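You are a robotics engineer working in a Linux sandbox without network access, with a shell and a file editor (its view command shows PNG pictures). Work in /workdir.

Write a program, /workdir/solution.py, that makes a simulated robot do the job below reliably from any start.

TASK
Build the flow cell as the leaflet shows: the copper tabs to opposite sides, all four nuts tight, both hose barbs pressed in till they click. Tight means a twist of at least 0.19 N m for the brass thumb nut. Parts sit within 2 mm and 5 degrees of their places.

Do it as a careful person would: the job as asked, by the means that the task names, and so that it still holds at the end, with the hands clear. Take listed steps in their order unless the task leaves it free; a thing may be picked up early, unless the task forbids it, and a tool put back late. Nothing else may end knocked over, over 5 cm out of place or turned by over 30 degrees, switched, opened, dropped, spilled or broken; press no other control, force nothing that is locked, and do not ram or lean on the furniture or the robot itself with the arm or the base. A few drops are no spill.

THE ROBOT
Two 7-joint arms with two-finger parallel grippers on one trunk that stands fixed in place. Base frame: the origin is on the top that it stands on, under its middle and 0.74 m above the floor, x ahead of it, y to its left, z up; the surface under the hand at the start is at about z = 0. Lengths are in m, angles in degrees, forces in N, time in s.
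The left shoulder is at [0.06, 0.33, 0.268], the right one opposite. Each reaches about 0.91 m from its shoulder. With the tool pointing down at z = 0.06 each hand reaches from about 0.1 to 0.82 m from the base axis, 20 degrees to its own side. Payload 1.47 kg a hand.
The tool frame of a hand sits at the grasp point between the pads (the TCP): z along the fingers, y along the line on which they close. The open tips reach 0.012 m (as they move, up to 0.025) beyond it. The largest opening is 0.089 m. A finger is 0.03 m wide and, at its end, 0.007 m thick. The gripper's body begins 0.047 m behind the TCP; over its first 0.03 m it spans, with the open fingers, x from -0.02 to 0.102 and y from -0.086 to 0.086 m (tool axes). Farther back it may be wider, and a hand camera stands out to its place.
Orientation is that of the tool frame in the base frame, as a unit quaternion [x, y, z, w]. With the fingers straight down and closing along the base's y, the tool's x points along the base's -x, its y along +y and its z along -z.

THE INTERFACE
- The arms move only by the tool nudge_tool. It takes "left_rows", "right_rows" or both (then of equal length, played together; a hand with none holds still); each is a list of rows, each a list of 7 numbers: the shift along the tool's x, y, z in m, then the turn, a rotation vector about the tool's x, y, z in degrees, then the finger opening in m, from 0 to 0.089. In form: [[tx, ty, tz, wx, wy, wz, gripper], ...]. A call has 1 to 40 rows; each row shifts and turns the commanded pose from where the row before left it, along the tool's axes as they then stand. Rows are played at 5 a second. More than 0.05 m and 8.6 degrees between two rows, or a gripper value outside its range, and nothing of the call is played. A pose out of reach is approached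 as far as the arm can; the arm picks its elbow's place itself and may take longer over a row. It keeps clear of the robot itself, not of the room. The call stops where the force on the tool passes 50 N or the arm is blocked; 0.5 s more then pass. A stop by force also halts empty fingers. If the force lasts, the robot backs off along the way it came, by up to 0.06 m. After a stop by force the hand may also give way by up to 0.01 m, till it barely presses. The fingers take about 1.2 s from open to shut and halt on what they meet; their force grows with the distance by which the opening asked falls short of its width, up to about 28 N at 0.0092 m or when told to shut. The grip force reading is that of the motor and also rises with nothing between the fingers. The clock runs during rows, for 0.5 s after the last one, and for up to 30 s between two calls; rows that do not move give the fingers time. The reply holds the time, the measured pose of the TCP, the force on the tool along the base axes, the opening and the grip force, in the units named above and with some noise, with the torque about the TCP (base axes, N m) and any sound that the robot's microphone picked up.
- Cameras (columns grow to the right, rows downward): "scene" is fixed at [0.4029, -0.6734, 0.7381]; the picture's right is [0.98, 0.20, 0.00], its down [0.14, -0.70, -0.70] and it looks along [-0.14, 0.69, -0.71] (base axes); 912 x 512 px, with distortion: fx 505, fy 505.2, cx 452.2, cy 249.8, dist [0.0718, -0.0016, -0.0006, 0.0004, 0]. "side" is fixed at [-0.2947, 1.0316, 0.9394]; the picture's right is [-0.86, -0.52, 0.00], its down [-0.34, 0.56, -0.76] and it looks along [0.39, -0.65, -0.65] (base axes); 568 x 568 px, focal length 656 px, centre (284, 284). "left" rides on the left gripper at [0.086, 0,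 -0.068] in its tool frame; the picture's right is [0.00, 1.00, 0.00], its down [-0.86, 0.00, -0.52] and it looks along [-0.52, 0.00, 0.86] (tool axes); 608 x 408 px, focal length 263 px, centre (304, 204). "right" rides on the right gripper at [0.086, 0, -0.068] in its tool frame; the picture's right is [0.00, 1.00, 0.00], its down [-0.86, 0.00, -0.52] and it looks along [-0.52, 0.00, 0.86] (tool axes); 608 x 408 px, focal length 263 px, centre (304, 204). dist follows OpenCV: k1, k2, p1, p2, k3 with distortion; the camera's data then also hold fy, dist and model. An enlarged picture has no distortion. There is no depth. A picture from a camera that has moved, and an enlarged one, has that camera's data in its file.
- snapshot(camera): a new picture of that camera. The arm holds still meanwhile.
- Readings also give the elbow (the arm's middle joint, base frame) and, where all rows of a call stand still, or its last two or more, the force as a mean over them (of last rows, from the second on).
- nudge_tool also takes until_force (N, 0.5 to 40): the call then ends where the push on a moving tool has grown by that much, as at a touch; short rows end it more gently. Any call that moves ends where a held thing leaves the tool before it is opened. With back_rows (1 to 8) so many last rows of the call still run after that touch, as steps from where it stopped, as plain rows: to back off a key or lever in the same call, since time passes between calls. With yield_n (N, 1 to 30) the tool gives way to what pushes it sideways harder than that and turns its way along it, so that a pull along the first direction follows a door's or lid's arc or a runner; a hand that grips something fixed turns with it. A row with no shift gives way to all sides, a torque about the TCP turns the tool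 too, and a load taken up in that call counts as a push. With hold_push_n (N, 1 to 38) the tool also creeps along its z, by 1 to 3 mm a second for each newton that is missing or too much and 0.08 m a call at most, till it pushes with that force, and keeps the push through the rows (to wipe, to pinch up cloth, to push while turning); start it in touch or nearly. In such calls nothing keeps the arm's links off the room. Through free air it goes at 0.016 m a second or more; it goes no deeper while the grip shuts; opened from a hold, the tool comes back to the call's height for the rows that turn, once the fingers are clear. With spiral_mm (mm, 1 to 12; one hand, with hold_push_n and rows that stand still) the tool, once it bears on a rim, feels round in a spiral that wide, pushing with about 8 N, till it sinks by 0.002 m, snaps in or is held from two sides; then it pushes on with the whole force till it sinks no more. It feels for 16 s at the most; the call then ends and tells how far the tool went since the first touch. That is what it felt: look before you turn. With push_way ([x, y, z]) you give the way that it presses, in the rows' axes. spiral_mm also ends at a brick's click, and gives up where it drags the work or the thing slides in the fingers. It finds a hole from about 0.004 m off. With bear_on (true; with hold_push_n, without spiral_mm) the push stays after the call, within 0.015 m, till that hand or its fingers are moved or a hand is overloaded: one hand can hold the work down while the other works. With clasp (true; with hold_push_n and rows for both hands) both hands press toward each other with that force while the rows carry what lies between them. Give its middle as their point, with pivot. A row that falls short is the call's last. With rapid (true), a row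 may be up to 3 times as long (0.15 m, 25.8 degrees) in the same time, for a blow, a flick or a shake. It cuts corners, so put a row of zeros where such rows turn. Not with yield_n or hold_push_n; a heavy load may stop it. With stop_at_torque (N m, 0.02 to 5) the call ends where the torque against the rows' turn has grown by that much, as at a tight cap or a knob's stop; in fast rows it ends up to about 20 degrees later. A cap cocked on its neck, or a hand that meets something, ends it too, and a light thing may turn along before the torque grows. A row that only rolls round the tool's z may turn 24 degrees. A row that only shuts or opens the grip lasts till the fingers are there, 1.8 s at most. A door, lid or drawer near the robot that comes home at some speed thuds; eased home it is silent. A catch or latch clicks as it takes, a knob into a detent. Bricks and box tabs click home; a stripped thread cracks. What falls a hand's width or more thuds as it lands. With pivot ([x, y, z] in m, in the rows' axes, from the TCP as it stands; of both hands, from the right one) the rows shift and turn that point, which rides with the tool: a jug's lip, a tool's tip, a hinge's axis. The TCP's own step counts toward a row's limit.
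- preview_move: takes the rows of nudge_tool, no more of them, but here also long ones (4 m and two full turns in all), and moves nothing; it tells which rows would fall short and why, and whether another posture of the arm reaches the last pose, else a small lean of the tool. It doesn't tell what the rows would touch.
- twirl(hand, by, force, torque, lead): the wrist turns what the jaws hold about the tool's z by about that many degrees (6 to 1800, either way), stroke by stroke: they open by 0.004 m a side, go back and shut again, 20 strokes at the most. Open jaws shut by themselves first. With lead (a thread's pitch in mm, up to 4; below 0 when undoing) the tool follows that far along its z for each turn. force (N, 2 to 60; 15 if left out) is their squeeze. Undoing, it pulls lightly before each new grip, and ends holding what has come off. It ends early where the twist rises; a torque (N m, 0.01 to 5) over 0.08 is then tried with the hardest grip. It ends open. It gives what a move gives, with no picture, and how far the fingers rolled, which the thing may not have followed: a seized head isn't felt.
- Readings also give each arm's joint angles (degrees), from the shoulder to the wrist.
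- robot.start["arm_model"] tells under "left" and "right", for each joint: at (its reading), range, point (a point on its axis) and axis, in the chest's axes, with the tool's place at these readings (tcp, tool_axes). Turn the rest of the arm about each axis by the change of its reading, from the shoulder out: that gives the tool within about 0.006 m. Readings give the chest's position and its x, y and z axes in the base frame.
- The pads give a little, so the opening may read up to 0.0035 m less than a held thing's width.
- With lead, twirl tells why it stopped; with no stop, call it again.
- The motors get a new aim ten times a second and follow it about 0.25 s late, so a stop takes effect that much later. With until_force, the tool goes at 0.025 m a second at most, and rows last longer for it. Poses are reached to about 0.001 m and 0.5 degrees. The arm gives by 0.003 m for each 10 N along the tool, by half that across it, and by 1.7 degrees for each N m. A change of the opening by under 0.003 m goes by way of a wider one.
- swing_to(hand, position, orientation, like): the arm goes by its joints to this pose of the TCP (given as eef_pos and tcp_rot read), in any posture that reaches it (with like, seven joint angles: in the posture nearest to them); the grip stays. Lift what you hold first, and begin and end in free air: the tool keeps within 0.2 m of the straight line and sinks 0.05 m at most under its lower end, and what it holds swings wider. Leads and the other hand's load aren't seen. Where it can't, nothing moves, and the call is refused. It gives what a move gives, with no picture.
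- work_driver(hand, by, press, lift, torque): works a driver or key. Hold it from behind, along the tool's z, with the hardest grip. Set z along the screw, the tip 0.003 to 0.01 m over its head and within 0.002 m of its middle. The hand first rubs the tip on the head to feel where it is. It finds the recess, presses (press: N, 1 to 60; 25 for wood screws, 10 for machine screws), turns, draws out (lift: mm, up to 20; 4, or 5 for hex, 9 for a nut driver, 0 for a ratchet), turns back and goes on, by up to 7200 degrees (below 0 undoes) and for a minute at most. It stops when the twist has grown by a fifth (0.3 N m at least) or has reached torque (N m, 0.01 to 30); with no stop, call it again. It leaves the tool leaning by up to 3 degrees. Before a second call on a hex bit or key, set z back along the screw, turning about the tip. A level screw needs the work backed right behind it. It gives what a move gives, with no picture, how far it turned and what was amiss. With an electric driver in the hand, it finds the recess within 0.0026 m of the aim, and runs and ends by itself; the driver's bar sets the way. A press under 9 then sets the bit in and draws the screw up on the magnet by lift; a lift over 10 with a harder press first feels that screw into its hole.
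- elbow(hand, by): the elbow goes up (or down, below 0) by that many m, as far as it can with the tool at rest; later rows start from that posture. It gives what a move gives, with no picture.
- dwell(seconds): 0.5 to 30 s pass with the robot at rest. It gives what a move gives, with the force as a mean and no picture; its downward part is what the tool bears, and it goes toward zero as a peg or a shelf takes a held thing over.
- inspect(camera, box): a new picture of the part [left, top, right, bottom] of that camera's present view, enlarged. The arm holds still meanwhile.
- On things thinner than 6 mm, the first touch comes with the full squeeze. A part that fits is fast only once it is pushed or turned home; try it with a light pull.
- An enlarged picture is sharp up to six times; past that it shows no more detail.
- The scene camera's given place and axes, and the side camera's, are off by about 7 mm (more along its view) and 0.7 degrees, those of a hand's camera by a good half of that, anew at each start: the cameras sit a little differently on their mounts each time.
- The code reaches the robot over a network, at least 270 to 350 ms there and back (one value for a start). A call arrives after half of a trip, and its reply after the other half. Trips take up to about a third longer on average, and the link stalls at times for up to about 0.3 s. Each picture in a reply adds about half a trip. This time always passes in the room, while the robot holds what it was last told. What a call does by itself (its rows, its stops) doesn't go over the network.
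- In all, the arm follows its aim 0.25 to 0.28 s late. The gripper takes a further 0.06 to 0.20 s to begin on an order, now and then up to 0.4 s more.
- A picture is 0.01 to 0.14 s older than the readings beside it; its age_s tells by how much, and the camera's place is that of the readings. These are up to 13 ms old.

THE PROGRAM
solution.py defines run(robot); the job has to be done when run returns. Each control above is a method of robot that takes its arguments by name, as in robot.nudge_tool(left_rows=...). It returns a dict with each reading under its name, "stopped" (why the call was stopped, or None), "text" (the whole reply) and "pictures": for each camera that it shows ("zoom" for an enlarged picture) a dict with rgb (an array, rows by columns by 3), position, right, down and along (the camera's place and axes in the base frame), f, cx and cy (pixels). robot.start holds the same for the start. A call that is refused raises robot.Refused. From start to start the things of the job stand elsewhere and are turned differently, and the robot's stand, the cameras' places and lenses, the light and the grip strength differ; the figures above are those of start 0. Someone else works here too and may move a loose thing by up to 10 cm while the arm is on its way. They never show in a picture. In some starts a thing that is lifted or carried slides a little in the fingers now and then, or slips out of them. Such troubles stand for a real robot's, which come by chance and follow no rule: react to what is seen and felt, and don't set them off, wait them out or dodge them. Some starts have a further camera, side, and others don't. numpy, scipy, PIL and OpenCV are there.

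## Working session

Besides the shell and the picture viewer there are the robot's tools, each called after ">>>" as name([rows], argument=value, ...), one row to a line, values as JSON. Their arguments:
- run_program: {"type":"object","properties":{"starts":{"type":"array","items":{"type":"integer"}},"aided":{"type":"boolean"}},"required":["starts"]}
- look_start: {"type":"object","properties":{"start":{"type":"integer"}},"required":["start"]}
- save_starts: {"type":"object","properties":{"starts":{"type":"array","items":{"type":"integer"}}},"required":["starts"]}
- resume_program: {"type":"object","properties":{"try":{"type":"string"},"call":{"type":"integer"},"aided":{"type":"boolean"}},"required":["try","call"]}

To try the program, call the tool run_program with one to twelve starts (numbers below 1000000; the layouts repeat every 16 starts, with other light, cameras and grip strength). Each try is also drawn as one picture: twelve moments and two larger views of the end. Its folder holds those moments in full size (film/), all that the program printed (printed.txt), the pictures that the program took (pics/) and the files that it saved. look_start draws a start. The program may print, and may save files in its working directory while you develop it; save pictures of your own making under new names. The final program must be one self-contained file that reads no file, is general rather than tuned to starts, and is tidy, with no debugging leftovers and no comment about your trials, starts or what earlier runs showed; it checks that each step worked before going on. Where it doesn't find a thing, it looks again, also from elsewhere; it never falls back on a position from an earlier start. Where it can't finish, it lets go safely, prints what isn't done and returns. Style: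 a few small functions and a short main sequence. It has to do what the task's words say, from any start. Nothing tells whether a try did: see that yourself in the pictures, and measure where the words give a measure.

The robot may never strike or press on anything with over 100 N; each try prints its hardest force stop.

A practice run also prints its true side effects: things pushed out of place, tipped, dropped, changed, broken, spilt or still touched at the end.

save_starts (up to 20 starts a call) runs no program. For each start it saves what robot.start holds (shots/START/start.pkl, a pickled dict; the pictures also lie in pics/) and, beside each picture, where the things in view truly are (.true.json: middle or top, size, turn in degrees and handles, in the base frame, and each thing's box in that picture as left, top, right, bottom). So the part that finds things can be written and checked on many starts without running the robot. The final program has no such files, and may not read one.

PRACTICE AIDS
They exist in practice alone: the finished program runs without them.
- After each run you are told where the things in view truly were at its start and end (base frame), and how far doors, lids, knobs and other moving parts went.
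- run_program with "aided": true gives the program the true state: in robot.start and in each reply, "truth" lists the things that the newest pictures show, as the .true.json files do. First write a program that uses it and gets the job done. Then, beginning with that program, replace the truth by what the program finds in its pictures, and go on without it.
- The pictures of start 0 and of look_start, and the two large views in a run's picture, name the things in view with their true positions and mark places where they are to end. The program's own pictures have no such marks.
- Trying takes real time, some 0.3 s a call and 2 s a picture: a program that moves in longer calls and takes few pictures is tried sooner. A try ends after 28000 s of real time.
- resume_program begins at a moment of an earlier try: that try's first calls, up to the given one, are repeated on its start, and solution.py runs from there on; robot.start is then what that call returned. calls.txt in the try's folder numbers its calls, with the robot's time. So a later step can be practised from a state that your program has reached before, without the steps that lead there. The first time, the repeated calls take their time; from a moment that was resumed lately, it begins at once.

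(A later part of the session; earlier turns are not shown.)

View /workdir/v/a.png

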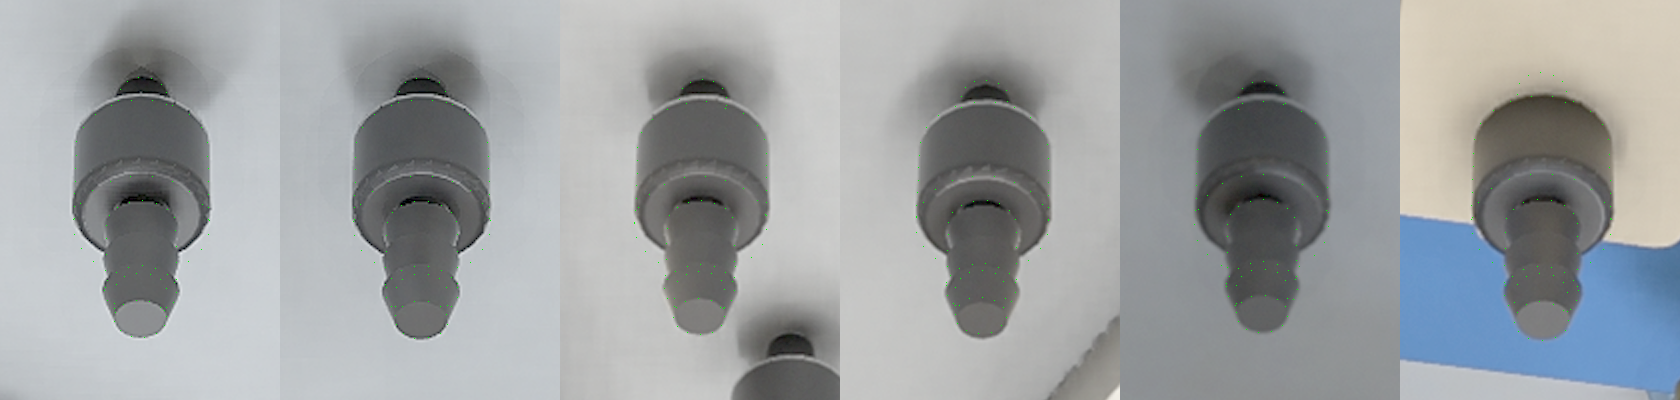

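```bash
cd /workdir && wc -l src/*.py && cat src/a_*.py src/b_*.py
```

```text
  184 src/a_geometry.py
  180 src/b_vision.py
  118 src/c_finding.py
  195 src/d_arm.py
  192 src/e_bench.py
  427 src/f_steps.py
   52 src/g_main.py
 1348 total
"""Builds the flow cell of the leaflet: nine plates, four washers, four nuts, two hose barbs.

Both hand cameras are calibrated on the cell's base. Every part is found by colour, measured by
fitting its outline to close pictures, measured again in the hand, put in by touch and checked.
"""
from contextlib import suppress
from functools import cached_property, lru_cache
from itertools import product

import cv2
import numpy as np
from scipy.spatial.transform import Rotation


class Trouble(Exception):
    """A step did not work out."""


class Astray(Trouble):
    """The base is not where it was."""


# ---------------------------------------------------------------- shapes and poses

X, Y, Z = np.eye(3)


def mm(*rows):
    """Rounded prisms: x, y, half length, half width, corner radius, bottom, top."""
    return np.array(rows, float).reshape(-1, 7) / 1000


def disc(radius, bottom, top, x=0, y=0):
    return x, y, radius, radius, radius, bottom, top


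def sheet(thickness):
    return 0, 0, 44, 26, 3, 0, thickness


def pin_holes(thickness):
    return [disc(2.9, 0, thickness, *pin) for pin in PINS]


PINS = [(35.2, 0), (-35.2, 0)]
STUDS = [(52.4, 33.2), (-52.4, -33.2), (52.4, -33.2), (-52.4, 33.2)]
PORTS = [(17, 0), (-17, 0)]
SOLIDS = {
    'base': mm((0, 0, 74.8, 54.4, 0, 0, 15.6), (0, 0, 44, 26, 0, 15.6, 19),
               *[disc(2.4, 19, 69, *pin) for pin in PINS], *[disc(3, 15.6, 94.5, *stud) for stud in STUDS]),
    'collector': mm(sheet(3), (59, 0, 15, 10, 0, 0, 3)),
    'graphite': mm(sheet(12)),
    'gasket': mm(sheet(2.5)),
    'membrane': mm(sheet(4)),
    'insulator': mm(sheet(5)),
    'end plate': mm((0, 0, 65, 45, 6, 0, 12), (0, 0, 30, 17, 3, 12, 26)),
    'washer': mm(disc(8, 0, 8)),
    'nut': mm(disc(12.8, 0, 13)),
    'barb': mm(disc(7, 9, 21), disc(2.6, 0, 9), disc(3.6, 21, 30.6), disc(2.6, 30.6, 34.5)),
}
HOLES = {
    'collector': mm(*pin_holes(3), disc(2, 0, 3, 65)),
    'graphite': mm(*pin_holes(12)),
    'gasket': mm(*pin_holes(2.5), (0, 0, 25, 17, 0, 0, 2.5)),
    'membrane': mm(*pin_holes(4), (0, 0, 23, 15, 0, 3.5, 4)),
    'insulator': mm(*pin_holes(5)),
    'end plate': mm(*pin_holes(12), *[disc(3.7, 0, 12, *stud) for stud in STUDS], *[disc(2.7, 12, 26, *port) for port in PORTS]),
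    'washer': mm(disc(3.4, 0, 8)),
    'nut': mm(disc(3.3, 0, 13)),
}
ROUND = ('washer', 'nut', 'barb')


def unit(v):
    return v / np.maximum(np.linalg.norm(v, axis=-1, keepdims=True), 1e-12)


def rot(axis, degrees):
    """Rotation matrices about the x, y or z axis."""
    angle = np.radians(np.asarray(degrees, float))
    i = 'xyz'.index(axis)
    j, k = (i + 1) % 3, (i + 2) % 3
    R = np.zeros(angle.shape + (3, 3))
    R[..., i, i] = 1
    R[..., j, j] = R[..., k, k] = np.cos(angle)
    R[..., k, j], R[..., j, k] = np.sin(angle), -np.sin(angle)
    return R


def turned(vector):
    return Rotation.from_rotvec(vector).as_matrix()


def turn_of(R):
    return Rotation.from_matrix(R).as_rotvec()


class Pose:
    """A frame: its origin p and its axes, the columns of R."""

    def __init__(self, p=(0, 0, 0), R=np.eye(3)):
        self.p, self.R = np.array(p, float), np.array(R, float)

    def __matmul__(self, other):
        return Pose(self.out(other.p), self.R @ other.R)

    def __add__(self, shift):
        return Pose(self.p + shift, self.R)

    def inverse(self):
        return Pose(-self.p @ self.R, self.R.T)

    def out(self, points):
        return np.asarray(points) @ self.R.T + self.p

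    def into(self, points):
        return (points - self.p) @ self.R

    def nudged(self, twist):
        return Pose(self.p + twist[:3], turned(twist[3:]) @ self.R)

    @property
    def yaw(self):
        return np.degrees(np.arctan2(self.R[1, 0], self.R[0, 0]))

    @property
    def tilt(self):
        return np.degrees(np.arccos(min(1, abs(self.R[2, 2]))))


def apart(a, b):
    """The level distance of two poses."""
    return np.linalg.norm((a.p - b.p)[:2])


def distance(prisms, points):
    """The signed distance from points to the nearest of some prisms."""
    x, y, a, b, r, bottom, top = prisms.T
    u, v = np.abs(points[..., :1] - x) - a + r, np.abs(points[..., 1:2] - y) - b + r
    side = np.hypot(np.maximum(u, 0), np.maximum(v, 0)) + np.minimum(np.maximum(u, v), 0) - r
    rise = np.maximum(bottom - points[..., 2:], points[..., 2:] - top)
    return (np.hypot(np.maximum(side, 0), np.maximum(rise, 0)) + np.minimum(np.maximum(side, rise), 0)).min(-1)


def corners(prisms):
    return np.array([(x + i * a, y + j * b, z) for x, y, a, b, _, *ends in prisms
                     for i, j, z in product((1, -1), (1, -1), ends)])


@lru_cache(None)
def rim(prism):
    """Points round a prism's outline with their outward normals."""
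    x, y, a, b, r = prism[:5]
    points, normals = [], []
    for k, (sx, sy) in enumerate(((1, 1), (-1, 1), (-1, -1), (1, -1))):
        corner = np.array([x + sx * (a - r), y + sy * (b - r), 0])
        for angle in 90 * (k + np.linspace(0, 1, 2 * int(3 + r * 300) + 1)[1::2]) if r else ():
            normals.append(rot('z', angle) @ X)
            points.append(corner + r * normals[-1])
        normal, length = rot('z', 90 * k + 90) @ X, 2 * ((a, b)[k % 2] - r)
        for s in np.linspace(0, length, 2 * int(length / .0025) + 1)[1::2]:
            normals.append(normal)
            points.append(corner + r * normal + s * np.cross(Z, normal))
    return np.array(points), np.array(normals)


@lru_cache(None)
def cloud(kind):
    """Points all over a shape."""
    points = []
    for prism in SOLIDS[kind]:
        outline, centre = rim(tuple(prism))[0][::2], prism[:2] @ [X, Y]
        points += [outline + height * Z for height in np.arange(prism[6], prism[5] - 1e-6, -.012)]
        points += [centre + (outline - centre) * s + prism[6] * Z for s in np.arange(0, 1, .007 / prism[3])]
    return np.concatenate(points)


def middle(kind):
    return SOLIDS[kind][:, 6].max() / 2 * Z


def levelled(pose):
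    """A pose set level, if it is nearly so."""
    return Pose(pose.p, rot('z', pose.yaw)) if pose.R[2, 2] > .996 else pose


# ---------------------------------------------------------------- pictures

class Lens:
    """What is known of a hand's camera: how it really sits, and the bench top's tint in it."""

    def __init__(self):
        self.error, self.tint = Pose(), np.zeros(2)


class View:
    """A picture of a hand's camera, with the finger frames that may hide things in it."""

    def __init__(self, picture, lens, fingers=()):
        axes = Rotation.from_matrix(np.c_[picture['right'], picture['down'], picture['along']]).as_matrix()
        self.told, self.lens, self.fingers = Pose(picture['position'], axes), lens, fingers
        self.f, self.centre = picture['f'], np.array([picture['cx'], picture['cy']]) - .5
        self.rgb = picture['rgb']

    @property
    def camera(self):
        return self.told @ self.lens.error

    def project(self, points):
        q = self.camera.into(points)
        return self.f * q[..., :2] / np.maximum(q[..., 2:], 1e-3) + self.centre

    def inside(self, uv, margin=2):
        return np.all((uv > margin) & (uv < np.array(self.rgb.shape[1::-1]) - 1 - margin), -1)

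    @cached_property
    def shades(self):
        return cv2.GaussianBlur(np.log(self.rgb.astype(np.float32) + 25), (0, 0), .7)

    @cached_property
    def colours(self):
        """Red over green, green over blue and brightness, as logarithms."""
        light = np.log(cv2.GaussianBlur(self.rgb.astype(np.float32), (0, 0), .5) + 8)
        return np.dstack([-np.diff(light), light.max(2)])

    @cached_property
    def tones(self):
        """The colours against that of the bench top."""
        seen = self.bench_samples()
        seen = seen[np.argsort(np.linalg.norm(seen[:, :2] - self.lens.tint, axis=1))[:len(seen) // 3]]
        return self.colours - np.float32([*self.lens.tint, np.median(seen[:, 2])])

    @cached_property
    def unmasked(self):
        """Where the picture shows something other than the gripper."""
        mask = np.ones(self.rgb.shape[:2], np.float32)
        mask[int(.92 * len(mask)):] = 0
        for frame, prisms in self.fingers:
            for prism in prisms:
                outline = self.project(frame.out(corners(prism[None] + mm((0, 0, 3, 3, 0, -3, 3)))))
                cv2.fillConvexPoly(mask, cv2.convexHull(outline.astype(np.int32)), 0)
        return mask

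    def trust(self, points):
        """How well a grid of points shows: near, in the open, and neither in the glare nor at a graze."""
        uv, ray = self.project(points), self.camera.p - points
        reach = np.linalg.norm(ray, axis=-1)
        slant = np.interp(np.degrees(np.arccos(ray[..., 2] / reach)), (24, 41, 55, 62), (.03, 1, 1, 0))
        return self.inside(uv) * sample(self.unmasked, uv) * slant / reach

    def bench_samples(self):
        points = level((.3, self.camera.p[1]), (.25, .5), .005)
        return sample(self.colours, self.project(points))[self.trust(points) > .5]


def level(middle, half, step):
    """A grid of points on the bench top."""
    x, y = (np.arange(m - h, m + h, step) for m, h in zip(middle, half))
    return np.stack(np.meshgrid(x, y, [0], indexing='ij'), -1)[:, :, 0]


def sample(image, uv):
    uv = uv.astype(np.float32)
    return cv2.remap(image, uv[..., 0], uv[..., 1], cv2.INTER_LINEAR, borderMode=cv2.BORDER_REPLICATE)


def contour(kind, eye):
    """The edges of a shape as seen from eye: points, tangents, outward normals, and if they are skyline."""
    edges = []
    for prism in SOLIDS[kind]:
        points, normals = rim(tuple(prism))
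        tangents, faces = np.cross(Z, normals), np.sum((eye - points) * normals, 1) > 0
        edges += [(points + prism[6] * Z, tangents, normals, ~faces),
                  (points[faces] + prism[5] * Z, tangents[faces], normals[faces], faces[faces])]
        heights = np.linspace(prism[5], prism[6], 2 * int((prism[6] - prism[5]) / .002) + 1)[1::2, None] * Z
        for i in np.flatnonzero(faces != np.roll(faces, 1)) if prism[4] == prism[2] else ():
            normal, ones = unit(normals[i] + normals[i - 1]), np.ones((len(heights), 1))
            edges.append((prism[:2] @ [X, Y] + prism[4] * normal + heights, ones * Z, ones * normal, ones[:, 0] > 0))
    for prism in HOLES.get(kind, ()):
        points, normals = rim(tuple(prism))
        edges.append((points + prism[6] * Z, np.cross(Z, normals), -normals, np.zeros(len(points), bool)))
    return [np.concatenate(column) for column in zip(*edges)]


def hidden(points, eye, prisms):
    """Which points lie behind some prisms."""
    steps = np.r_[.001, .002:.02:.002, .02:.11:.004][:, None]
    return distance(prisms, points[:, None] + unit(eye - points)[:, None] * steps).min(1) < -.0002


def visible_edges(kind, pose, view, covers=()):
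    """The edges of a thing that a view shows, in the thing's frame."""
    eye = view.camera.p
    edges = contour(kind, pose.into(eye))
    world = pose.out(edges[0])
    seen = view.inside(view.project(world)) & ~hidden(edges[0], pose.into(eye), SOLIDS[kind])
    for frame, prisms in (*view.fingers, *covers):
        seen &= ~hidden(frame.into(world), frame.into(eye), prisms)
    return [column[seen] for column in edges]


def edge_offsets(view, image, pose, edges, reach):
    """How far (m) the picture's edges lie from the given ones, their strength, and how a shift shows."""
    points = pose.out(edges[0])
    uv, q = view.project(points), view.camera.into(points)
    across = unit(view.project(pose.out(edges[0] + 1e-4 * edges[1])) - uv)[:, ::-1] * [1, -1]
    across *= np.sign(np.sum((view.project(pose.out(edges[0] + 1e-4 * edges[2])) - uv) * across, 1))[:, None]
    pixel = q[:, 2] / view.f
    span = max(reach / np.median(pixel), 1.5)
    steps = np.arange(-np.ceil(span) - 2, np.ceil(span) + 3)
    profile = sample(image, uv[:, None] + across[:, None] * steps[:, None])
    slope = profile[:, :-2] - profile[:, 2:]
    slope = np.linalg.norm(slope, axis=2) if image.ndim == 3 else np.maximum(slope, 0)
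    before, middle, after = slope[:, :-2], slope[:, 1:-1], slope[:, 2:]
    peaks = np.sqrt(middle) * (middle > before) * (middle >= after) * np.exp(-.7 * (steps[2:-2] / span) ** 2)
    best = np.arange(len(uv)), peaks.argmax(1)
    fine = .5 * (after - before)[best] / np.maximum((2 * middle - before - after)[best], 1e-6)
    strength = np.where(peaks[best] > 0, middle[best], 0)
    pull = np.c_[across, -np.sum(across * q[:, :2], 1) / q[:, 2]]
    return (steps[2:-2][best[1]] + np.clip(fine, -1, 1)) * pixel, strength, pull, pixel


FREE = np.array([.05, .05, .05, .5, .5, .5])
FLAT = np.array([.05, .05, 1e-5, 1e-5, 1e-5, .5])
FINE = (.002, .0015, .001, .001, .0006, .0006, .0005)


def fit(kind, pose, views, give=FREE, reaches=FINE, images=None, covers=(), lens=None):
    """Fits a shape's edges to views; gives its pose and the share of edges that were met.

    give tells how far each of the six freedoms may stray. With images, the skyline is fitted to
    these likeness maps instead. With lens, the error of that camera's mount is fitted too.
    """
    start, share = pose, 0
    shown = images or [view.shades for view in views]
    edges = [visible_edges(kind, pose, view, covers) for view in views]
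    edges = [[column[e[3]] for column in e] if images else e for e in edges]
    prior = 1 / np.r_[give, np.repeat((.005, .01) if lens else (1e-6, 1e-6), 3)] ** 2
    for reach in reaches:
        rows = []
        for view, image, edge in zip(views, shown, edges):
            if len(edge[0]):
                offset, strength, pull, pixel = edge_offsets(view, image, pose, edge, reach)
                points, camera = pose.out(edge[0]), view.camera
                push = pull @ camera.R.T
                rows.append(np.c_[offset, strength, pixel, push, np.cross(points - pose.p, push),
                                  -pull, -np.cross(camera.into(points), pull)])
        if not rows:
            return pose, 0
        offset, strength, pixel, jacobian = np.split(np.concatenate(rows), [1, 2, 3], 1)
        offset, strength, pixel = offset[:, 0], strength[:, 0], pixel[:, 0]
        error = lens.error if lens else Pose()
        drift = np.r_[pose.p - start.p, turn_of(pose.R @ start.R.T), error.p, turn_of(error.R)]
        step = np.zeros(12)
        for scale in (reach, reach / 2, reach / 4, reach / 4):
            scale = np.maximum(scale, .5 * pixel)
            weight = np.minimum(strength / .15, 1) / (1 + ((offset - jacobian @ step) / scale) ** 2) ** 2 / (3 * scale) ** 2
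            weighted = jacobian.T * weight
            step = np.linalg.solve(weighted @ jacobian + np.diag(prior), weighted @ offset - prior * drift)
        pose = pose.nudged(step[:6])
        if lens:
            lens.error = lens.error @ Pose(step[6:9], turned(step[9:]))
        share = np.mean((np.abs(offset) < np.maximum(.0004, pixel)) & (strength > .06))
    return pose, share
```

```bash
cd /workdir && cat src/c_*.py src/d_*.py
```

```text
# ---------------------------------------------------------------- finding things by colour

CELL = .0025
DARK, WHITE = ((-.1, .06), (-.12, .04), (-3, -.7)), ((0, .08), (-.02, .08), (.35, 2))
COLOURS = {'collector': ((.35, .62), (.38, .6), (-.8, 1)), 'gasket': ((.7, 1.1), (.05, .3), (-.5, 1)),
           'membrane': ((.1, .33), (.75, 1.4), (-.3, 1)), 'nut': ((.1, .33), (.75, 1.4), (-.7, 1)),
           'end plate': ((-.8, -.5), (-.65, -.45), (-.7, 1)), 'graphite': DARK, 'washer': DARK, 'barb': DARK,
           'insulator': WHITE, 'base': WHITE,
           'rack': ((-.45, -.2), (-.36, -.15), (-1, .3)), 'bench': ((0, 0), (0, 0), (-.25, .15))}
SECTIONS = {'base': .018, 'graphite': .01, 'end plate': .01, 'washer': .005, 'nut': .008, 'barb': .015}
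WINDOWS = {'gasket': (.025, .017), 'membrane': (.023, .015), 'end plate': (.03, .017)}


def likeness(view, *kinds):
    """How much each pixel looks like one of some kinds of things, from 0 to 1."""
    likes = []
    for kind in kinds:
        low, high = np.float32(COLOURS[kind]).T
        slack = np.float32([.05, .05, .2] if kind == 'bench' else [.1, .15, .25])
        likes.append(np.exp(-np.sum((np.maximum(np.maximum(low - view.tones, view.tones - high), 0) / slack) ** 2, -1)))
    return np.max(likes, 0)


def overlay(views, points, *kinds):
    """The likeness of a grid of points, as all views together have it."""
    trust = np.array([view.trust(points) for view in views])
    likes = [sample(likeness(view, *kinds), view.project(points)) for view in views]
    return np.float32(np.sum(trust * likes, 0) / (trust.sum(0) + .01))


@lru_cache(None)
def template(kind, yaw):
    """A filter that answers to the cross section of a part."""
    steps, height = CELL * np.arange(-36, 37), SECTIONS.get(kind, .002)
    points = np.stack(np.meshgrid(steps, steps, [height], indexing='ij'), -1)[:, :, 0] @ rot('z', yaw)
    gap = distance(SOLIDS[kind][(SOLIDS[kind][:, 5] < height) & (height < SOLIDS[kind][:, 6])], points)
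    window = np.all(np.abs(points[..., :2]) < WINDOWS.get(kind, 0), -1)
    solid, ring = (gap < 0) & ~window, (gap > .005) & (gap < .013) | window
    return np.float32(solid / solid.sum() - 1.5 * ring / ring.sum())


def spot(kind, views, grid, heights=(0, .013)):
    """The places of a kind of thing on a part of the bench, the likeliest first, each with its score."""
    tried, scores, found = [], [], []
    for height in heights:
        likes, factor = overlay(views, grid + (height + SECTIONS.get(kind, .002)) * Z, kind), 1
        if COLOURS[kind] is DARK and kind in ROUND:
            stem = cv2.dilate(overlay(views, grid + (height + .03) * Z, kind), np.ones((3, 3)))
            factor = .5 + stem if kind == 'barb' else 1 - stem * (len(views) > 1)
        for yaw in range(0, 1 if kind in ROUND else 360 if kind == 'collector' else 180, 6):
            tried.append(Pose(height * Z, rot('z', yaw)))
            scores.append(cv2.filter2D(likes, -1, template(kind, yaw)) * factor)
    best, which = np.max(scores, 0), np.argmax(scores, 0)
    if kind in (*ROUND, 'base') and max(heights) < .02:
        best *= 1 - np.minimum(4 * cv2.blur(overlay(views, grid, 'rack', 'end plate'), (25, 25) if kind in ROUND else (51, 51)), .7)
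    while best.max() > .12 and len(found) < 40:
        at = np.unravel_index(best.argmax(), best.shape)
        found.append((best[at], tried[which[at]] + grid[at]))
        best[np.linalg.norm(grid - grid[at], axis=2) < (.02 if kind in ROUND else .05)] = 0
    return found


def polish(kind, pose, views, covers, tries, give=FREE):
    """Fits a shape's edges, beginning again near the best pose so far till nearly all of them are met."""
    best, chance, size = (pose, 0), np.random.default_rng(0), np.abs(cloud(kind)).max()
    spread = np.minimum(give, (.002 if kind in ROUND else .006) * np.repeat((1, 1 / size), 3))
    for attempt in range(tries):
        twist = chance.normal(size=6) * chance.integers(2, size=6) * spread * (attempt > 0)
        pose = fit(kind, best[0].nudged(twist), views, give, (.004, .003, .003, .002), covers=covers)[0]
        best = max(best, fit(kind, pose, views, give, covers=covers), key=share_of)
        if best[1] > (.7 if kind in (*ROUND, 'base') else .8):
            break
    return best


def share_of(fitted):
    return fitted[1]


def estimate(kind, rough, wide, close, covers):
    """Fits a part's pose, first to its colour, then to its edges; a round one may also lean or lie."""
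    maps, found = [likeness(view, kind) for view in wide], [polish(kind, rough, close, covers, 1)]
    leans = [rot('z', yaw) @ rot('y', tilt) for tilt in (35, 90) for yaw in range(0, 360, 45)]
    for lean in [np.eye(3)] + leans * (kind in ROUND):
        if found[-1][1] < .7:
            pose = rough @ Pose(middle(kind) - lean @ middle(kind), lean)
            give = FREE if len(found) > 1 or kind not in ROUND else FREE * [1, 1, 1, .01, .01, .01]
            pose = fit(kind, pose, wide, give, (.012, .01, .008, .006, .004, .003, .003), maps, covers)[0]
            found.append(polish(kind, fit(kind, pose, close, give, (.003, .003, .002), covers=covers)[0], close, covers, 1))
    pose, share = polish(kind, max(found, key=share_of)[0], close, covers, 80)
    return righted(kind, pose), share


def righted(kind, pose):
    """Of the poses in which a shape looks the same, the one with its top up and, if it is round, its y axis level."""
    if pose.R[2, 2] < 0 and kind not in ('barb', 'end plate'):
        pose = pose @ Pose(2 * middle(kind), rot('x', 180))
    if kind in ROUND:
        x, y, z = pose.R[:, 2]
        pose = Pose(pose.p, rot('z', np.degrees(np.arctan2(y, x))) @ rot('y', np.degrees(np.arctan2(np.hypot(x, y), z))))
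    return levelled(pose)


def bulky(views, grid):
    """How high the big things round the work may stand: they rise steeply from the bench top that shows."""
    floor = cv2.blur(overlay(views, grid, 'bench', 'rack', 'end plate', 'gasket', 'collector', 'membrane'), (3, 3)) > .45
    labels = cv2.connectedComponents(np.uint8(floor), connectivity=4)[1]
    depth = CELL * cv2.distanceTransform(np.uint8(labels != np.bincount(labels[floor]).argmax()), cv2.DIST_L2, 5)
    near = CELL * cv2.distanceTransform(np.uint8(depth < .064), cv2.DIST_L2, 5) < .09
    return np.minimum(2.4 * depth, .28) * near


def clutter(views, kind, pose):
    """Low things round a part on the bench top: where no view shows that top."""
    grid = level(pose.p[:2], (.08, .08), CELL) + .005 * Z
    clear = np.max([sample(likeness(view, 'bench'), view.project(grid)) * (view.trust(grid) > .1) for view in views], 0)
    points = grid[(clear < .45) & (pose.out(middle(kind))[2] < middle(kind)[2] + .007)] + .005 * Z
    return points[distance(SOLIDS[kind], pose.into(points)) > .007]
# ---------------------------------------------------------------- arms

UPPER_ARM, FOREARM, WRIST = np.array([(.0525, 0, .293), (.3425, 0, .0775), (.076, 0, -.247)])
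OPEN = .089


def down(yaw, lean=0):
    """The tool pointing down, its camera looking toward yaw, leaning about the line on which it closes."""
    return rot('z', yaw) @ np.diag([-1., 1, -1]) @ rot('y', lean)


def wrap(degrees):
    return (degrees + 180) % 360 - 180


def tip(width):
    """How far the finger tips reach beyond the TCP."""
    return np.sqrt(.055 ** 2 - (width / 2 - .009) ** 2) - .03


def fingers(width):
    """The fingers as prisms in the tool frame."""
    half, end = 500 * width, 1000 * tip(width)
    parts = ((3.5, 3.5, end - 10, end), (5.5, 5.5, end - 26, end - 10), (12, 14, -47, end - 26))
    return mm(*[(0, side * (half + y), 15, b, 0, low, high) for side in (1, -1) for y, b, low, high in parts])


def gripper(width):
    """The fingers, the gripper's body, the camera and the wrist."""
    return np.r_[fingers(width), mm((0, 0, 20, 86, 0, -80, -47), (85, 0, 17, 47, 0, -100, -50),
                                    (30, 0, 68, 45, 20, -140, -72), disc(45, -290, -140))]


def inverse_kinematics(pose):
    """The postures of a right arm with its shoulder at the origin that reach a pose, and their elbows."""
    roll = np.tile(np.arange(-174, 175, 3.), 2)
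    side = np.repeat([1, -1], len(roll) // 2)
    hand = pose.R @ np.diag([1., -1, -1]) @ rot('z', roll)
    wrist, axis = pose.p - hand @ WRIST, hand[:, :, 1]
    a, b = np.linalg.norm(UPPER_ARM), np.linalg.norm(FOREARM)
    with np.errstate(invalid='ignore'):
        bend = np.arccos((np.sum(wrist ** 2, 1) - a * a - b * b) / (2 * a * b))
        bend = 90 + np.degrees(bend - np.arctan2(*UPPER_ARM[::-2]) + np.arctan2(*FOREARM[::-2]))
        span = rot('y', 90 - bend) @ UPPER_ARM + FOREARM
        flat = wrist - axis * np.sum(wrist * axis, 1)[:, None]
        cosine = span[:, :1] / np.linalg.norm(flat, axis=1)[:, None]
        along = unit(flat) * cosine + np.cross(axis, unit(flat)) * side[:, None] * np.sqrt(1 - cosine ** 2)
        up = (wrist - along * span[:, :1]) / span[:, 2:]
        fore = np.stack([along, np.cross(up, along), up], -1)
        upper, M = fore @ rot('y', 90 - bend), fore.transpose(0, 2, 1) @ hand
        angles = np.degrees([np.arctan2(upper[:, 1, 2], upper[:, 0, 2]), np.arccos(np.clip(upper[:, 2, 2], -1, 1)),
                             np.arctan2(upper[:, 2, 1], -upper[:, 2, 0]), np.radians(bend),
                             np.arctan2(M[:, 2, 1], M[:, 1, 1]), np.arctan2(M[:, 0, 2], M[:, 0, 0]) + np.pi / 2,
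                             np.radians(roll)]).T
        angles = np.r_[angles, angles * [1, -1, 1, 1, 1, 1, 1] + [180, 0, 180, 0, 0, 0, 0]]
        return wrap(angles), np.tile(upper @ UPPER_ARM, (2, 1))


class Hand:
    """One arm with its gripper and its camera."""

    def __init__(self, robot, name):
        self.robot, self.name, self.lens = robot, name, Lens()
        model, self.picture = robot.start['arm_model'][name], robot.start['pictures'][name]
        self.shoulder = np.add(robot.start['chest position'], model['point'][0])
        self.limits = np.array(model['range']).T
        self.side = 1 if name == 'left' else -1
        self.read(robot.start)
        self.aim, self.grip, self.clicked = self.pose, min(self.width, OPEN), False
        self.mount = self.pose.inverse() @ View(self.picture, self.lens).told

    def read(self, reply):
        own = {key.split('_', 1)[1]: value for key, value in reply.items() if key.startswith(self.name + '_')}
        self.pose = Pose(own['eef_pos'], Rotation.from_quat(own['tcp_rot']).as_matrix())
        self.joints, self.elbow = np.array(own['joint angles']), np.array(own['elbow'])
        self.width, self.force = own['gripper_width'], np.array(own['ft_force'])

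    def call(self, control, aim=None, **arguments):
        """Uses a control that moves the arm, and keeps track of the pose that the arm was told."""
        try:
            reply = getattr(self.robot, control)(**arguments)
        except self.robot.Refused as refusal:
            raise Trouble(f'{control} was refused: {refusal}')
        self.read(reply)
        self.clicked = 'snap' in str(reply.get('heard'))
        if aim is None or reply['stopped']:
            aim = self.pose
        self.aim = aim.nudged(.35 * np.r_[self.pose.p - aim.p, turn_of(self.pose.R @ aim.R.T)])
        return reply

    def postures(self, pose):
        """The postures that reach a pose, the easiest first, and how awkward they are."""
        angles, elbows = inverse_kinematics(pose + -self.shoulder)
        angles[:, ::2] *= -self.side
        with np.errstate(invalid='ignore'):
            margins = np.minimum(angles - self.limits[0], self.limits[1] - angles)
            fine = (margins.min(1) > 3) & (angles[:, 3] < 154) & (elbows[:, 2] > -.02)
        angles, margins, elbows = angles[fine], margins[fine], elbows[fine]
        cost = np.sum(np.maximum(1 - margins / 25, 0) ** 2, 1) * 3 + (.3 - elbows[:, 2]) * 3
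        cost += np.abs(angles[:, 4]) / 90 + np.abs(angles[:, 2]) / 200
        return angles[np.argsort(cost)], np.sort(cost)

    def strain(self, *poses):
        """How awkward the hardest of some poses is."""
        return max(min(self.postures(pose)[1], default=np.inf) for pose in poses)

    def rows(self, path, step, turn=8.5):
        """The rows that lead along a path, each with the pose that it ends in."""
        rows, at = [], self.aim
        for goal in path:
            shift, angle = goal.p - at.p, turn_of(at.R.T @ goal.R)
            count = int(max(np.linalg.norm(shift) / step, np.degrees(np.linalg.norm(angle)) / turn) + 1)
            for _ in range(count):
                row = [*(shift @ at.R / count).tolist(), *np.degrees(angle / count).tolist(), self.grip]
                at = Pose(at.p + shift / count, at.R @ turned(angle / count))
                rows.append((row, at))
        return rows

    def hindrance(self, *path):
        """What keeps the arm from getting along a path from where it stands, if anything."""
        text = self.robot.preview_move(**{self.name + '_rows': [row for row, _ in self.rows(path, 1, 170)]})['text']
        note('preview', text[:400]) if 'every row is in reach' not in text else None  #D
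        return None if 'every row is in reach' in text else text

    def move(self, *path, step=.045, **options):
        """Goes straight from pose to pose; tells why it stopped, if it did."""
        rows = self.rows([*path, path[-1]], step)
        for first in range(0, len(rows), 40):
            batch, poses = zip(*rows[first:first + 40])
            reply = self.call('nudge_tool', poses[-1], **{self.name + '_rows': list(batch)}, **options)
            if reply['stopped']:
                return reply['stopped']

    def shift(self, *path, step=.045):
        """A move through free air, which nothing should stop."""
        stopped = self.move(*path, step=step)
        if stopped:
            raise Trouble(f'the {self.name} hand was {stopped}')

        self.grip = float(np.clip(opening, 0, OPEN))
        self.call('nudge_tool', self.aim, **{self.name + '_rows': [[0] * 6 + [self.grip]] * 2})

    def swing(self, pose, posture):
        """Changes the arm's posture on the way to a pose, in stages so that the tool strays little."""
        joints, route = self.joints, self.route(pose)
        stages = int(np.abs(posture - joints).max() / 70) + 1
        for stage in range(1, stages + 1):
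            goal = route[(len(route) - 1) * stage // stages]
            like = joints + (posture - joints) * stage / stages
            self.call('swing_to', goal, hand=self.name, position=goal.p.tolist(), like=like.tolist(),
                      orientation=Rotation.from_matrix(goal.R).as_quat().tolist())

    def bearing(self, pose):
        return np.degrees(np.arctan2(*(pose.p - self.shoulder)[1::-1]))

    def route(self, goal):
        """A way to goal: round the arm's column, the wrist turning the way that it has room."""
        start = self.aim
        sweep = self.bearing(goal) - self.bearing(start)
        spin = wrap(goal.yaw - start.yaw) + np.array([0, 360, -360])
        spin = spin[np.argmin(np.abs(self.joints[6] + self.side * (spin - sweep)))]
        lean = turn_of(start.R.T @ rot('z', -spin) @ goal.R)
        least = min(.27, apart(start, Pose(self.shoulder)), apart(goal, Pose(self.shoulder)))
        path = []
        for s in np.linspace(0, 1, 2 + int(max(apart(start, goal) / .04, np.hypot(spin, np.degrees(np.linalg.norm(lean))) / 8))):
            p = start.p * (1 - s) + goal.p * s
            out = (p - self.shoulder) * [1, 1, 0]
            p += unit(out) * max(least - np.linalg.norm(out), 0)
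            path.append(Pose(p, rot('z', spin * s) @ start.R @ turned(lean * s)))
        return path

    def tucked(self, pose):
        """A pose drawn up and in toward the arm's column, where the arm has room to swing."""
        out = (pose.p - self.shoulder) * [1, 1, 0]
        return Pose(self.shoulder + unit(out) * np.clip(np.linalg.norm(out), .23, .34) - .02 * Z, pose.R)

    def facing(self, target, yaw, slant, reach):
        """The tool pose whose camera sees target toward yaw, slant degrees from straight down."""
        R = down(yaw, np.degrees(np.arccos(self.mount.R[2, 2])) - slant)
        return Pose(target - R @ self.mount.out(reach * Z), R)

    def look(self, points=None):
        """Takes a picture, enlarged round some points if they are given."""
        if points is None:
            picture = self.robot.snapshot(camera=self.name)['pictures'][self.name]
        else:
            frame = View(self.picture, self.lens)
            frame.told = self.pose @ self.mount
            uv, size = frame.project(points), np.array(frame.rgb.shape[1::-1])
            half = size / 2 * np.clip(np.max((np.ptp(uv, axis=0) + 30) / size), 1 / 5, 1)
            middle = np.clip((uv.min(0) + uv.max(0)) / 2, half, size - half)
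            box = np.r_[middle - half, middle + half].tolist()
            picture = self.robot.inspect(camera=self.name, box=box)['pictures']['zoom']
        return View(picture, self.lens, [(self.pose, fingers(self.width))])
```

```bash
cd /workdir && cat src/e_*.py
```

```text
# ---------------------------------------------------------------- what is known of the bench

GRIPS = {'collector': (.052, -.002), 'graphite': (.052, .004), 'gasket': (.052, -.002),
         'membrane': (.052, -.0015), 'insulator': (.052, -.001), 'end plate': (.034, .0135),
         'washer': (.016, .001), 'nut': (.0256, .0075), 'barb': (.014, .011)}
PLAY = .01
WHOLE_BENCH = level((.36, .05), (.42, 1), CELL)


class Thing:
    """A part, with the low things round it that the fingers should avoid, and the grips on it that failed."""

    def __init__(self, kind, pose):
        self.kind, self.pose, self.snags, self.failures = kind, pose, np.zeros((0, 3)), []

    @property
    def middle(self):
        return self.pose.out(middle(self.kind))

    @property
    def cloud(self):
        return self.pose.out(cloud(self.kind))

    def coincides(self, pose):
        return apart(self.pose, pose) < (.015 if self.kind in ROUND else .04)

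    def gap(self, points):
        """How far points are from it, seen from above."""
        return np.linalg.norm(self.cloud[:, :2] - points[..., None, :2], axis=-1).min(-1)


def grasp(kind, spin, lean=0, slide=0):
    """The tool's pose in the frame of a part that it holds."""
    width, height = GRIPS[kind]
    R = down(spin, lean)
    pad = np.array([-.01 * np.sign(np.round(R[2, 0], 3)), 0, tip(width)])
    return Pose([slide, 0, height + .005 * abs(R[2, 0])] - R @ pad, R)


def backed(pose, by):
    return pose @ Pose(-by * Z)


def clearance(pose, prisms, points):
    """How far some prisms that ride on the tool stay from points."""
    near = points[np.linalg.norm((points - pose.p)[:, :2], axis=1) < .26]
    return distance(prisms, pose.into(near)).min(initial=.15)


def by_cost(items):
    return sorted(items, key=lambda item: item[0])


class Bench:
    """The hands, the things round them, and the ways between these."""

    def __init__(self, robot):
        self.hands, self.able, self.busy = [Hand(robot, 'left'), Hand(robot, 'right')], [], None
        self.base, self.built, self.loose, self.absent, self.wanted = None, [], [], [], []
        self.tall = self.vacant = np.zeros((0, 3))
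        self.load, self.held, self.surveys, self.wall = None, None, 0, np.inf

    def obstacles(self, but=None):
        things = [thing for thing in (self.base, *self.built, *self.loose) if thing and thing is not but]
        return np.concatenate([self.tall, *[thing.cloud for thing in things]])

    def covers(self, near=None):
        """What stands on the base and may hide things; for a part, the base and its neighbours too."""
        things = self.built + ([self.base, *self.loose] if near else [])
        return [(thing.pose, SOLIDS[thing.kind]) for thing in things
                if not near or thing is not near and apart(thing.pose, near.pose) < .15]

    def move_base(self, pose):
        before, pose = self.base.pose.inverse(), Pose(pose.p * [1, 1, 0], rot('z', pose.yaw))
        for thing in self.built:
            thing.pose = pose @ before @ thing.pose
        self.base.pose = pose

    def plausible(self, kind, pose, but=None):
        """If a thing may lie somewhere: not in a place that something else is known to take."""
        others = [thing for thing in (self.base, *self.built, *self.loose) if thing and thing is not but]
        for thing in others:
            if thing in self.loose and thing.kind == kind and thing.coincides(pose):
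                return False
            if thing.kind == 'base':
                in_the_way = pose.p[2] < .012
            else:
                in_the_way = kind in ROUND and (thing in self.loose or thing.kind in ROUND) and thing.middle[2] > pose.p[2] - .007
            if in_the_way and thing.gap(pose.p) < .007:
                return False
        return np.linalg.norm(self.tall[:, :2] - pose.p[:2], axis=1).min(initial=1) > .01

    def park(self, hand):
        bearing = 65 * hand.side
        self.travel(hand, Pose(hand.shoulder + rot('z', bearing) @ [.32, 0, .08], down(bearing + 180)), alone=False)

    def way(self, hand, goal):
        """A route to goal that keeps off the wall and goes over what stands on the bench; a load is carried low."""
        points, body, route = self.obstacles(self.load), gripper(hand.width), hand.route(goal)
        if self.load:
            load = 1000 * self.held.out(corners(SOLIDS[self.load.kind]))
            body = np.r_[body, mm(disc(np.hypot(*load.T[:2]).max() + 10, -47, load[:, 2].max()))]
        for i, pose in enumerate(route[1:-1], 1):
            pose += (min(0, self.wall - .02 - pose.out(corners(body))[:, 0].max()), 0, (.08 - pose.p[2]) * bool(self.load))
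            while pose.p[2] < .36 and clearance(pose, body, points) < .015:
                pose += .01 * Z
            route[i] = pose
        heights = np.pad([pose.p[2] for pose in route], 1)
        return [Pose([*pose.p[:2], heights[i:i + 3].max()], pose.R) for i, pose in enumerate(route)] + [goal]

    def travel(self, hand, goal, *then, alone=True):
        """Takes a hand through free air to goal, in a posture from which it can go on to further poses."""
        if alone and self.busy is not hand:
            self.park(self.hands[hand is self.hands[0]])
            self.busy = hand
        if hand.elbow[2] < .42:
            hand.call('elbow', hand.aim, hand=hand.name, by=.2)
        postures = hand.postures((goal, *then)[-1])[0]
        others = [posture for posture in postures if np.abs(posture - postures[0]).max() > 90]
        twisted = not self.load and len(postures) > 0 and bool(abs(hand.joints[4]) > 100 > abs(postures[0][4]))
        for posture in [None][twisted:] + list(postures[:1]) + others[:1]:
            if posture is not None:
                hand.shift(*self.way(hand, hand.tucked(hand.aim)))
                with suppress(Trouble):
                    hand.swing(hand.tucked(goal), posture)
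            route = self.way(hand, goal)
            hindrance = hand.hindrance(route[0], *route[-2:0:-4][::-1], goal, *then)
            if not hindrance:
                return hand.shift(*route)
            if 'no clear posture' in hindrance:
                break
        raise Trouble(f'the {hand.name} hand finds no way')

    def free(self, hand, pose, width, points, gap):
        """If the gripper has room at a pose."""
        shape = gripper(width)
        posts = [(arm.shoulder, .068 if arm is hand else .14) for arm in self.hands] + [(.268 * Z, .05)]
        body = pose.out(corners(shape[6:]))
        return (all(clearance(pose, shape, top + np.arange(-.26, .08, .02)[:, None] * Z) > room for top, room in posts)
                and body[:, 2].min() > .015 and body[:, 0].max() < self.wall - .01 and clearance(pose, shape, points) > gap)

    def viewpoint(self, hand, target, slant, reach, taken=(), aside=0):
        """A handy tool pose for a look at target, if it can be from another side than those taken."""
        points, found = self.obstacles(), []
        screens = points[(points[:, 2] > target[2] + .025) & (np.linalg.norm(points - target, axis=1) < reach)]
        for yaw in range(0, 360, 20):
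            pose = hand.facing(target + rot('z', yaw) @ Y * aside, yaw, slant, reach)
            cost = hand.strain(pose)
            if cost < 3 and self.free(hand, pose, OPEN, points, .02):
                off_line = np.linalg.norm(np.cross(screens - target, unit((pose @ hand.mount).p - target)), axis=1)
                cost += 2 * (off_line.min(initial=1) < .02) + abs(wrap(pose.yaw - hand.pose.yaw)) / 200
                found.append((cost - min([70] + [abs(wrap(pose.yaw - other.yaw)) for other in taken]) / 15, pose))
        if not found:
            raise Trouble(f'the {hand.name} hand has no place to look from')
        return by_cost(found)[0][1]

    def deliveries(self, hand, thing, held, target, spins=()):
        """The poses that a held part can be given at target, the handiest first, with their cost."""
        points, width, found = self.obstacles(thing), GRIPS[thing.kind][0] + .006, []
        points = points[points[:, 2] > target.p[2] + .004]
        for spin in spins or range(0, 360, 20 if thing.kind in ROUND else 360 if thing.kind == 'collector' else 180):
            pose = target @ Pose(R=rot('z', spin))
            tool = pose @ held.inverse()
            strain = hand.strain(tool, tool + .07 * Z)
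            if strain < 4 and self.free(hand, tool + .002 * Z, width, points, .001):
                found.append((strain + 100 * max(.006 - clearance(tool, gripper(width), points), 0), pose))
        return by_cost(found)

    def plan(self, thing, target):
        """The best way to take a thing up: the hand, and its tool's pose in the thing's frame."""
        kind, points, width, found = thing.kind, self.obstacles(thing), GRIPS[thing.kind][0] + PLAY, [(np.inf, None, None)]
        spins = range(0, 360, 15 if kind in ROUND else 180)
        slides = (0, .012, -.012, .024, -.024) if SOLIDS[kind][0, 2] == .044 else (0,)
        for lean, hand in product((0, 15, -15, 30, -30, 45, -45), self.able):
            if by_cost(found)[0][0] < abs(lean) / 10:
                break
            delivery = {}
            for spin, slide in product(spins, slides):
                hold = grasp(kind, spin, lean, slide)
                tool = thing.pose @ hold
                cost = abs(lean) / 10 + 60 * abs(slide) + (tool.tilt / 40) ** 2 + .4 * (hand is not self.busy)
                cost += sum(2 * (other is hand and np.linalg.norm(turn_of(R.T @ tool.R)) < .5) for other, R in thing.failures)
                cost += hand.strain(tool, backed(tool, .07))
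                if cost > 20 or tool.R[2, 2] > -.5 or not self.free(hand, tool, width, points, -.002):
                    continue
                key = kind in ROUND or (spin, slide)
                if key not in delivery:
                    ways = self.deliveries(hand, thing, hold.inverse(), target) if target else [(0, None)]
                    delivery[key] = ways[0][0] if ways else 5
                gap = clearance(tool, gripper(width), np.r_[points, thing.snags])
                found.append((cost + delivery[key] + 150 * max(.008 - gap, 0) + 2 * (gap < 0), hand, hold))
        return by_cost(found)[0][1:]
```

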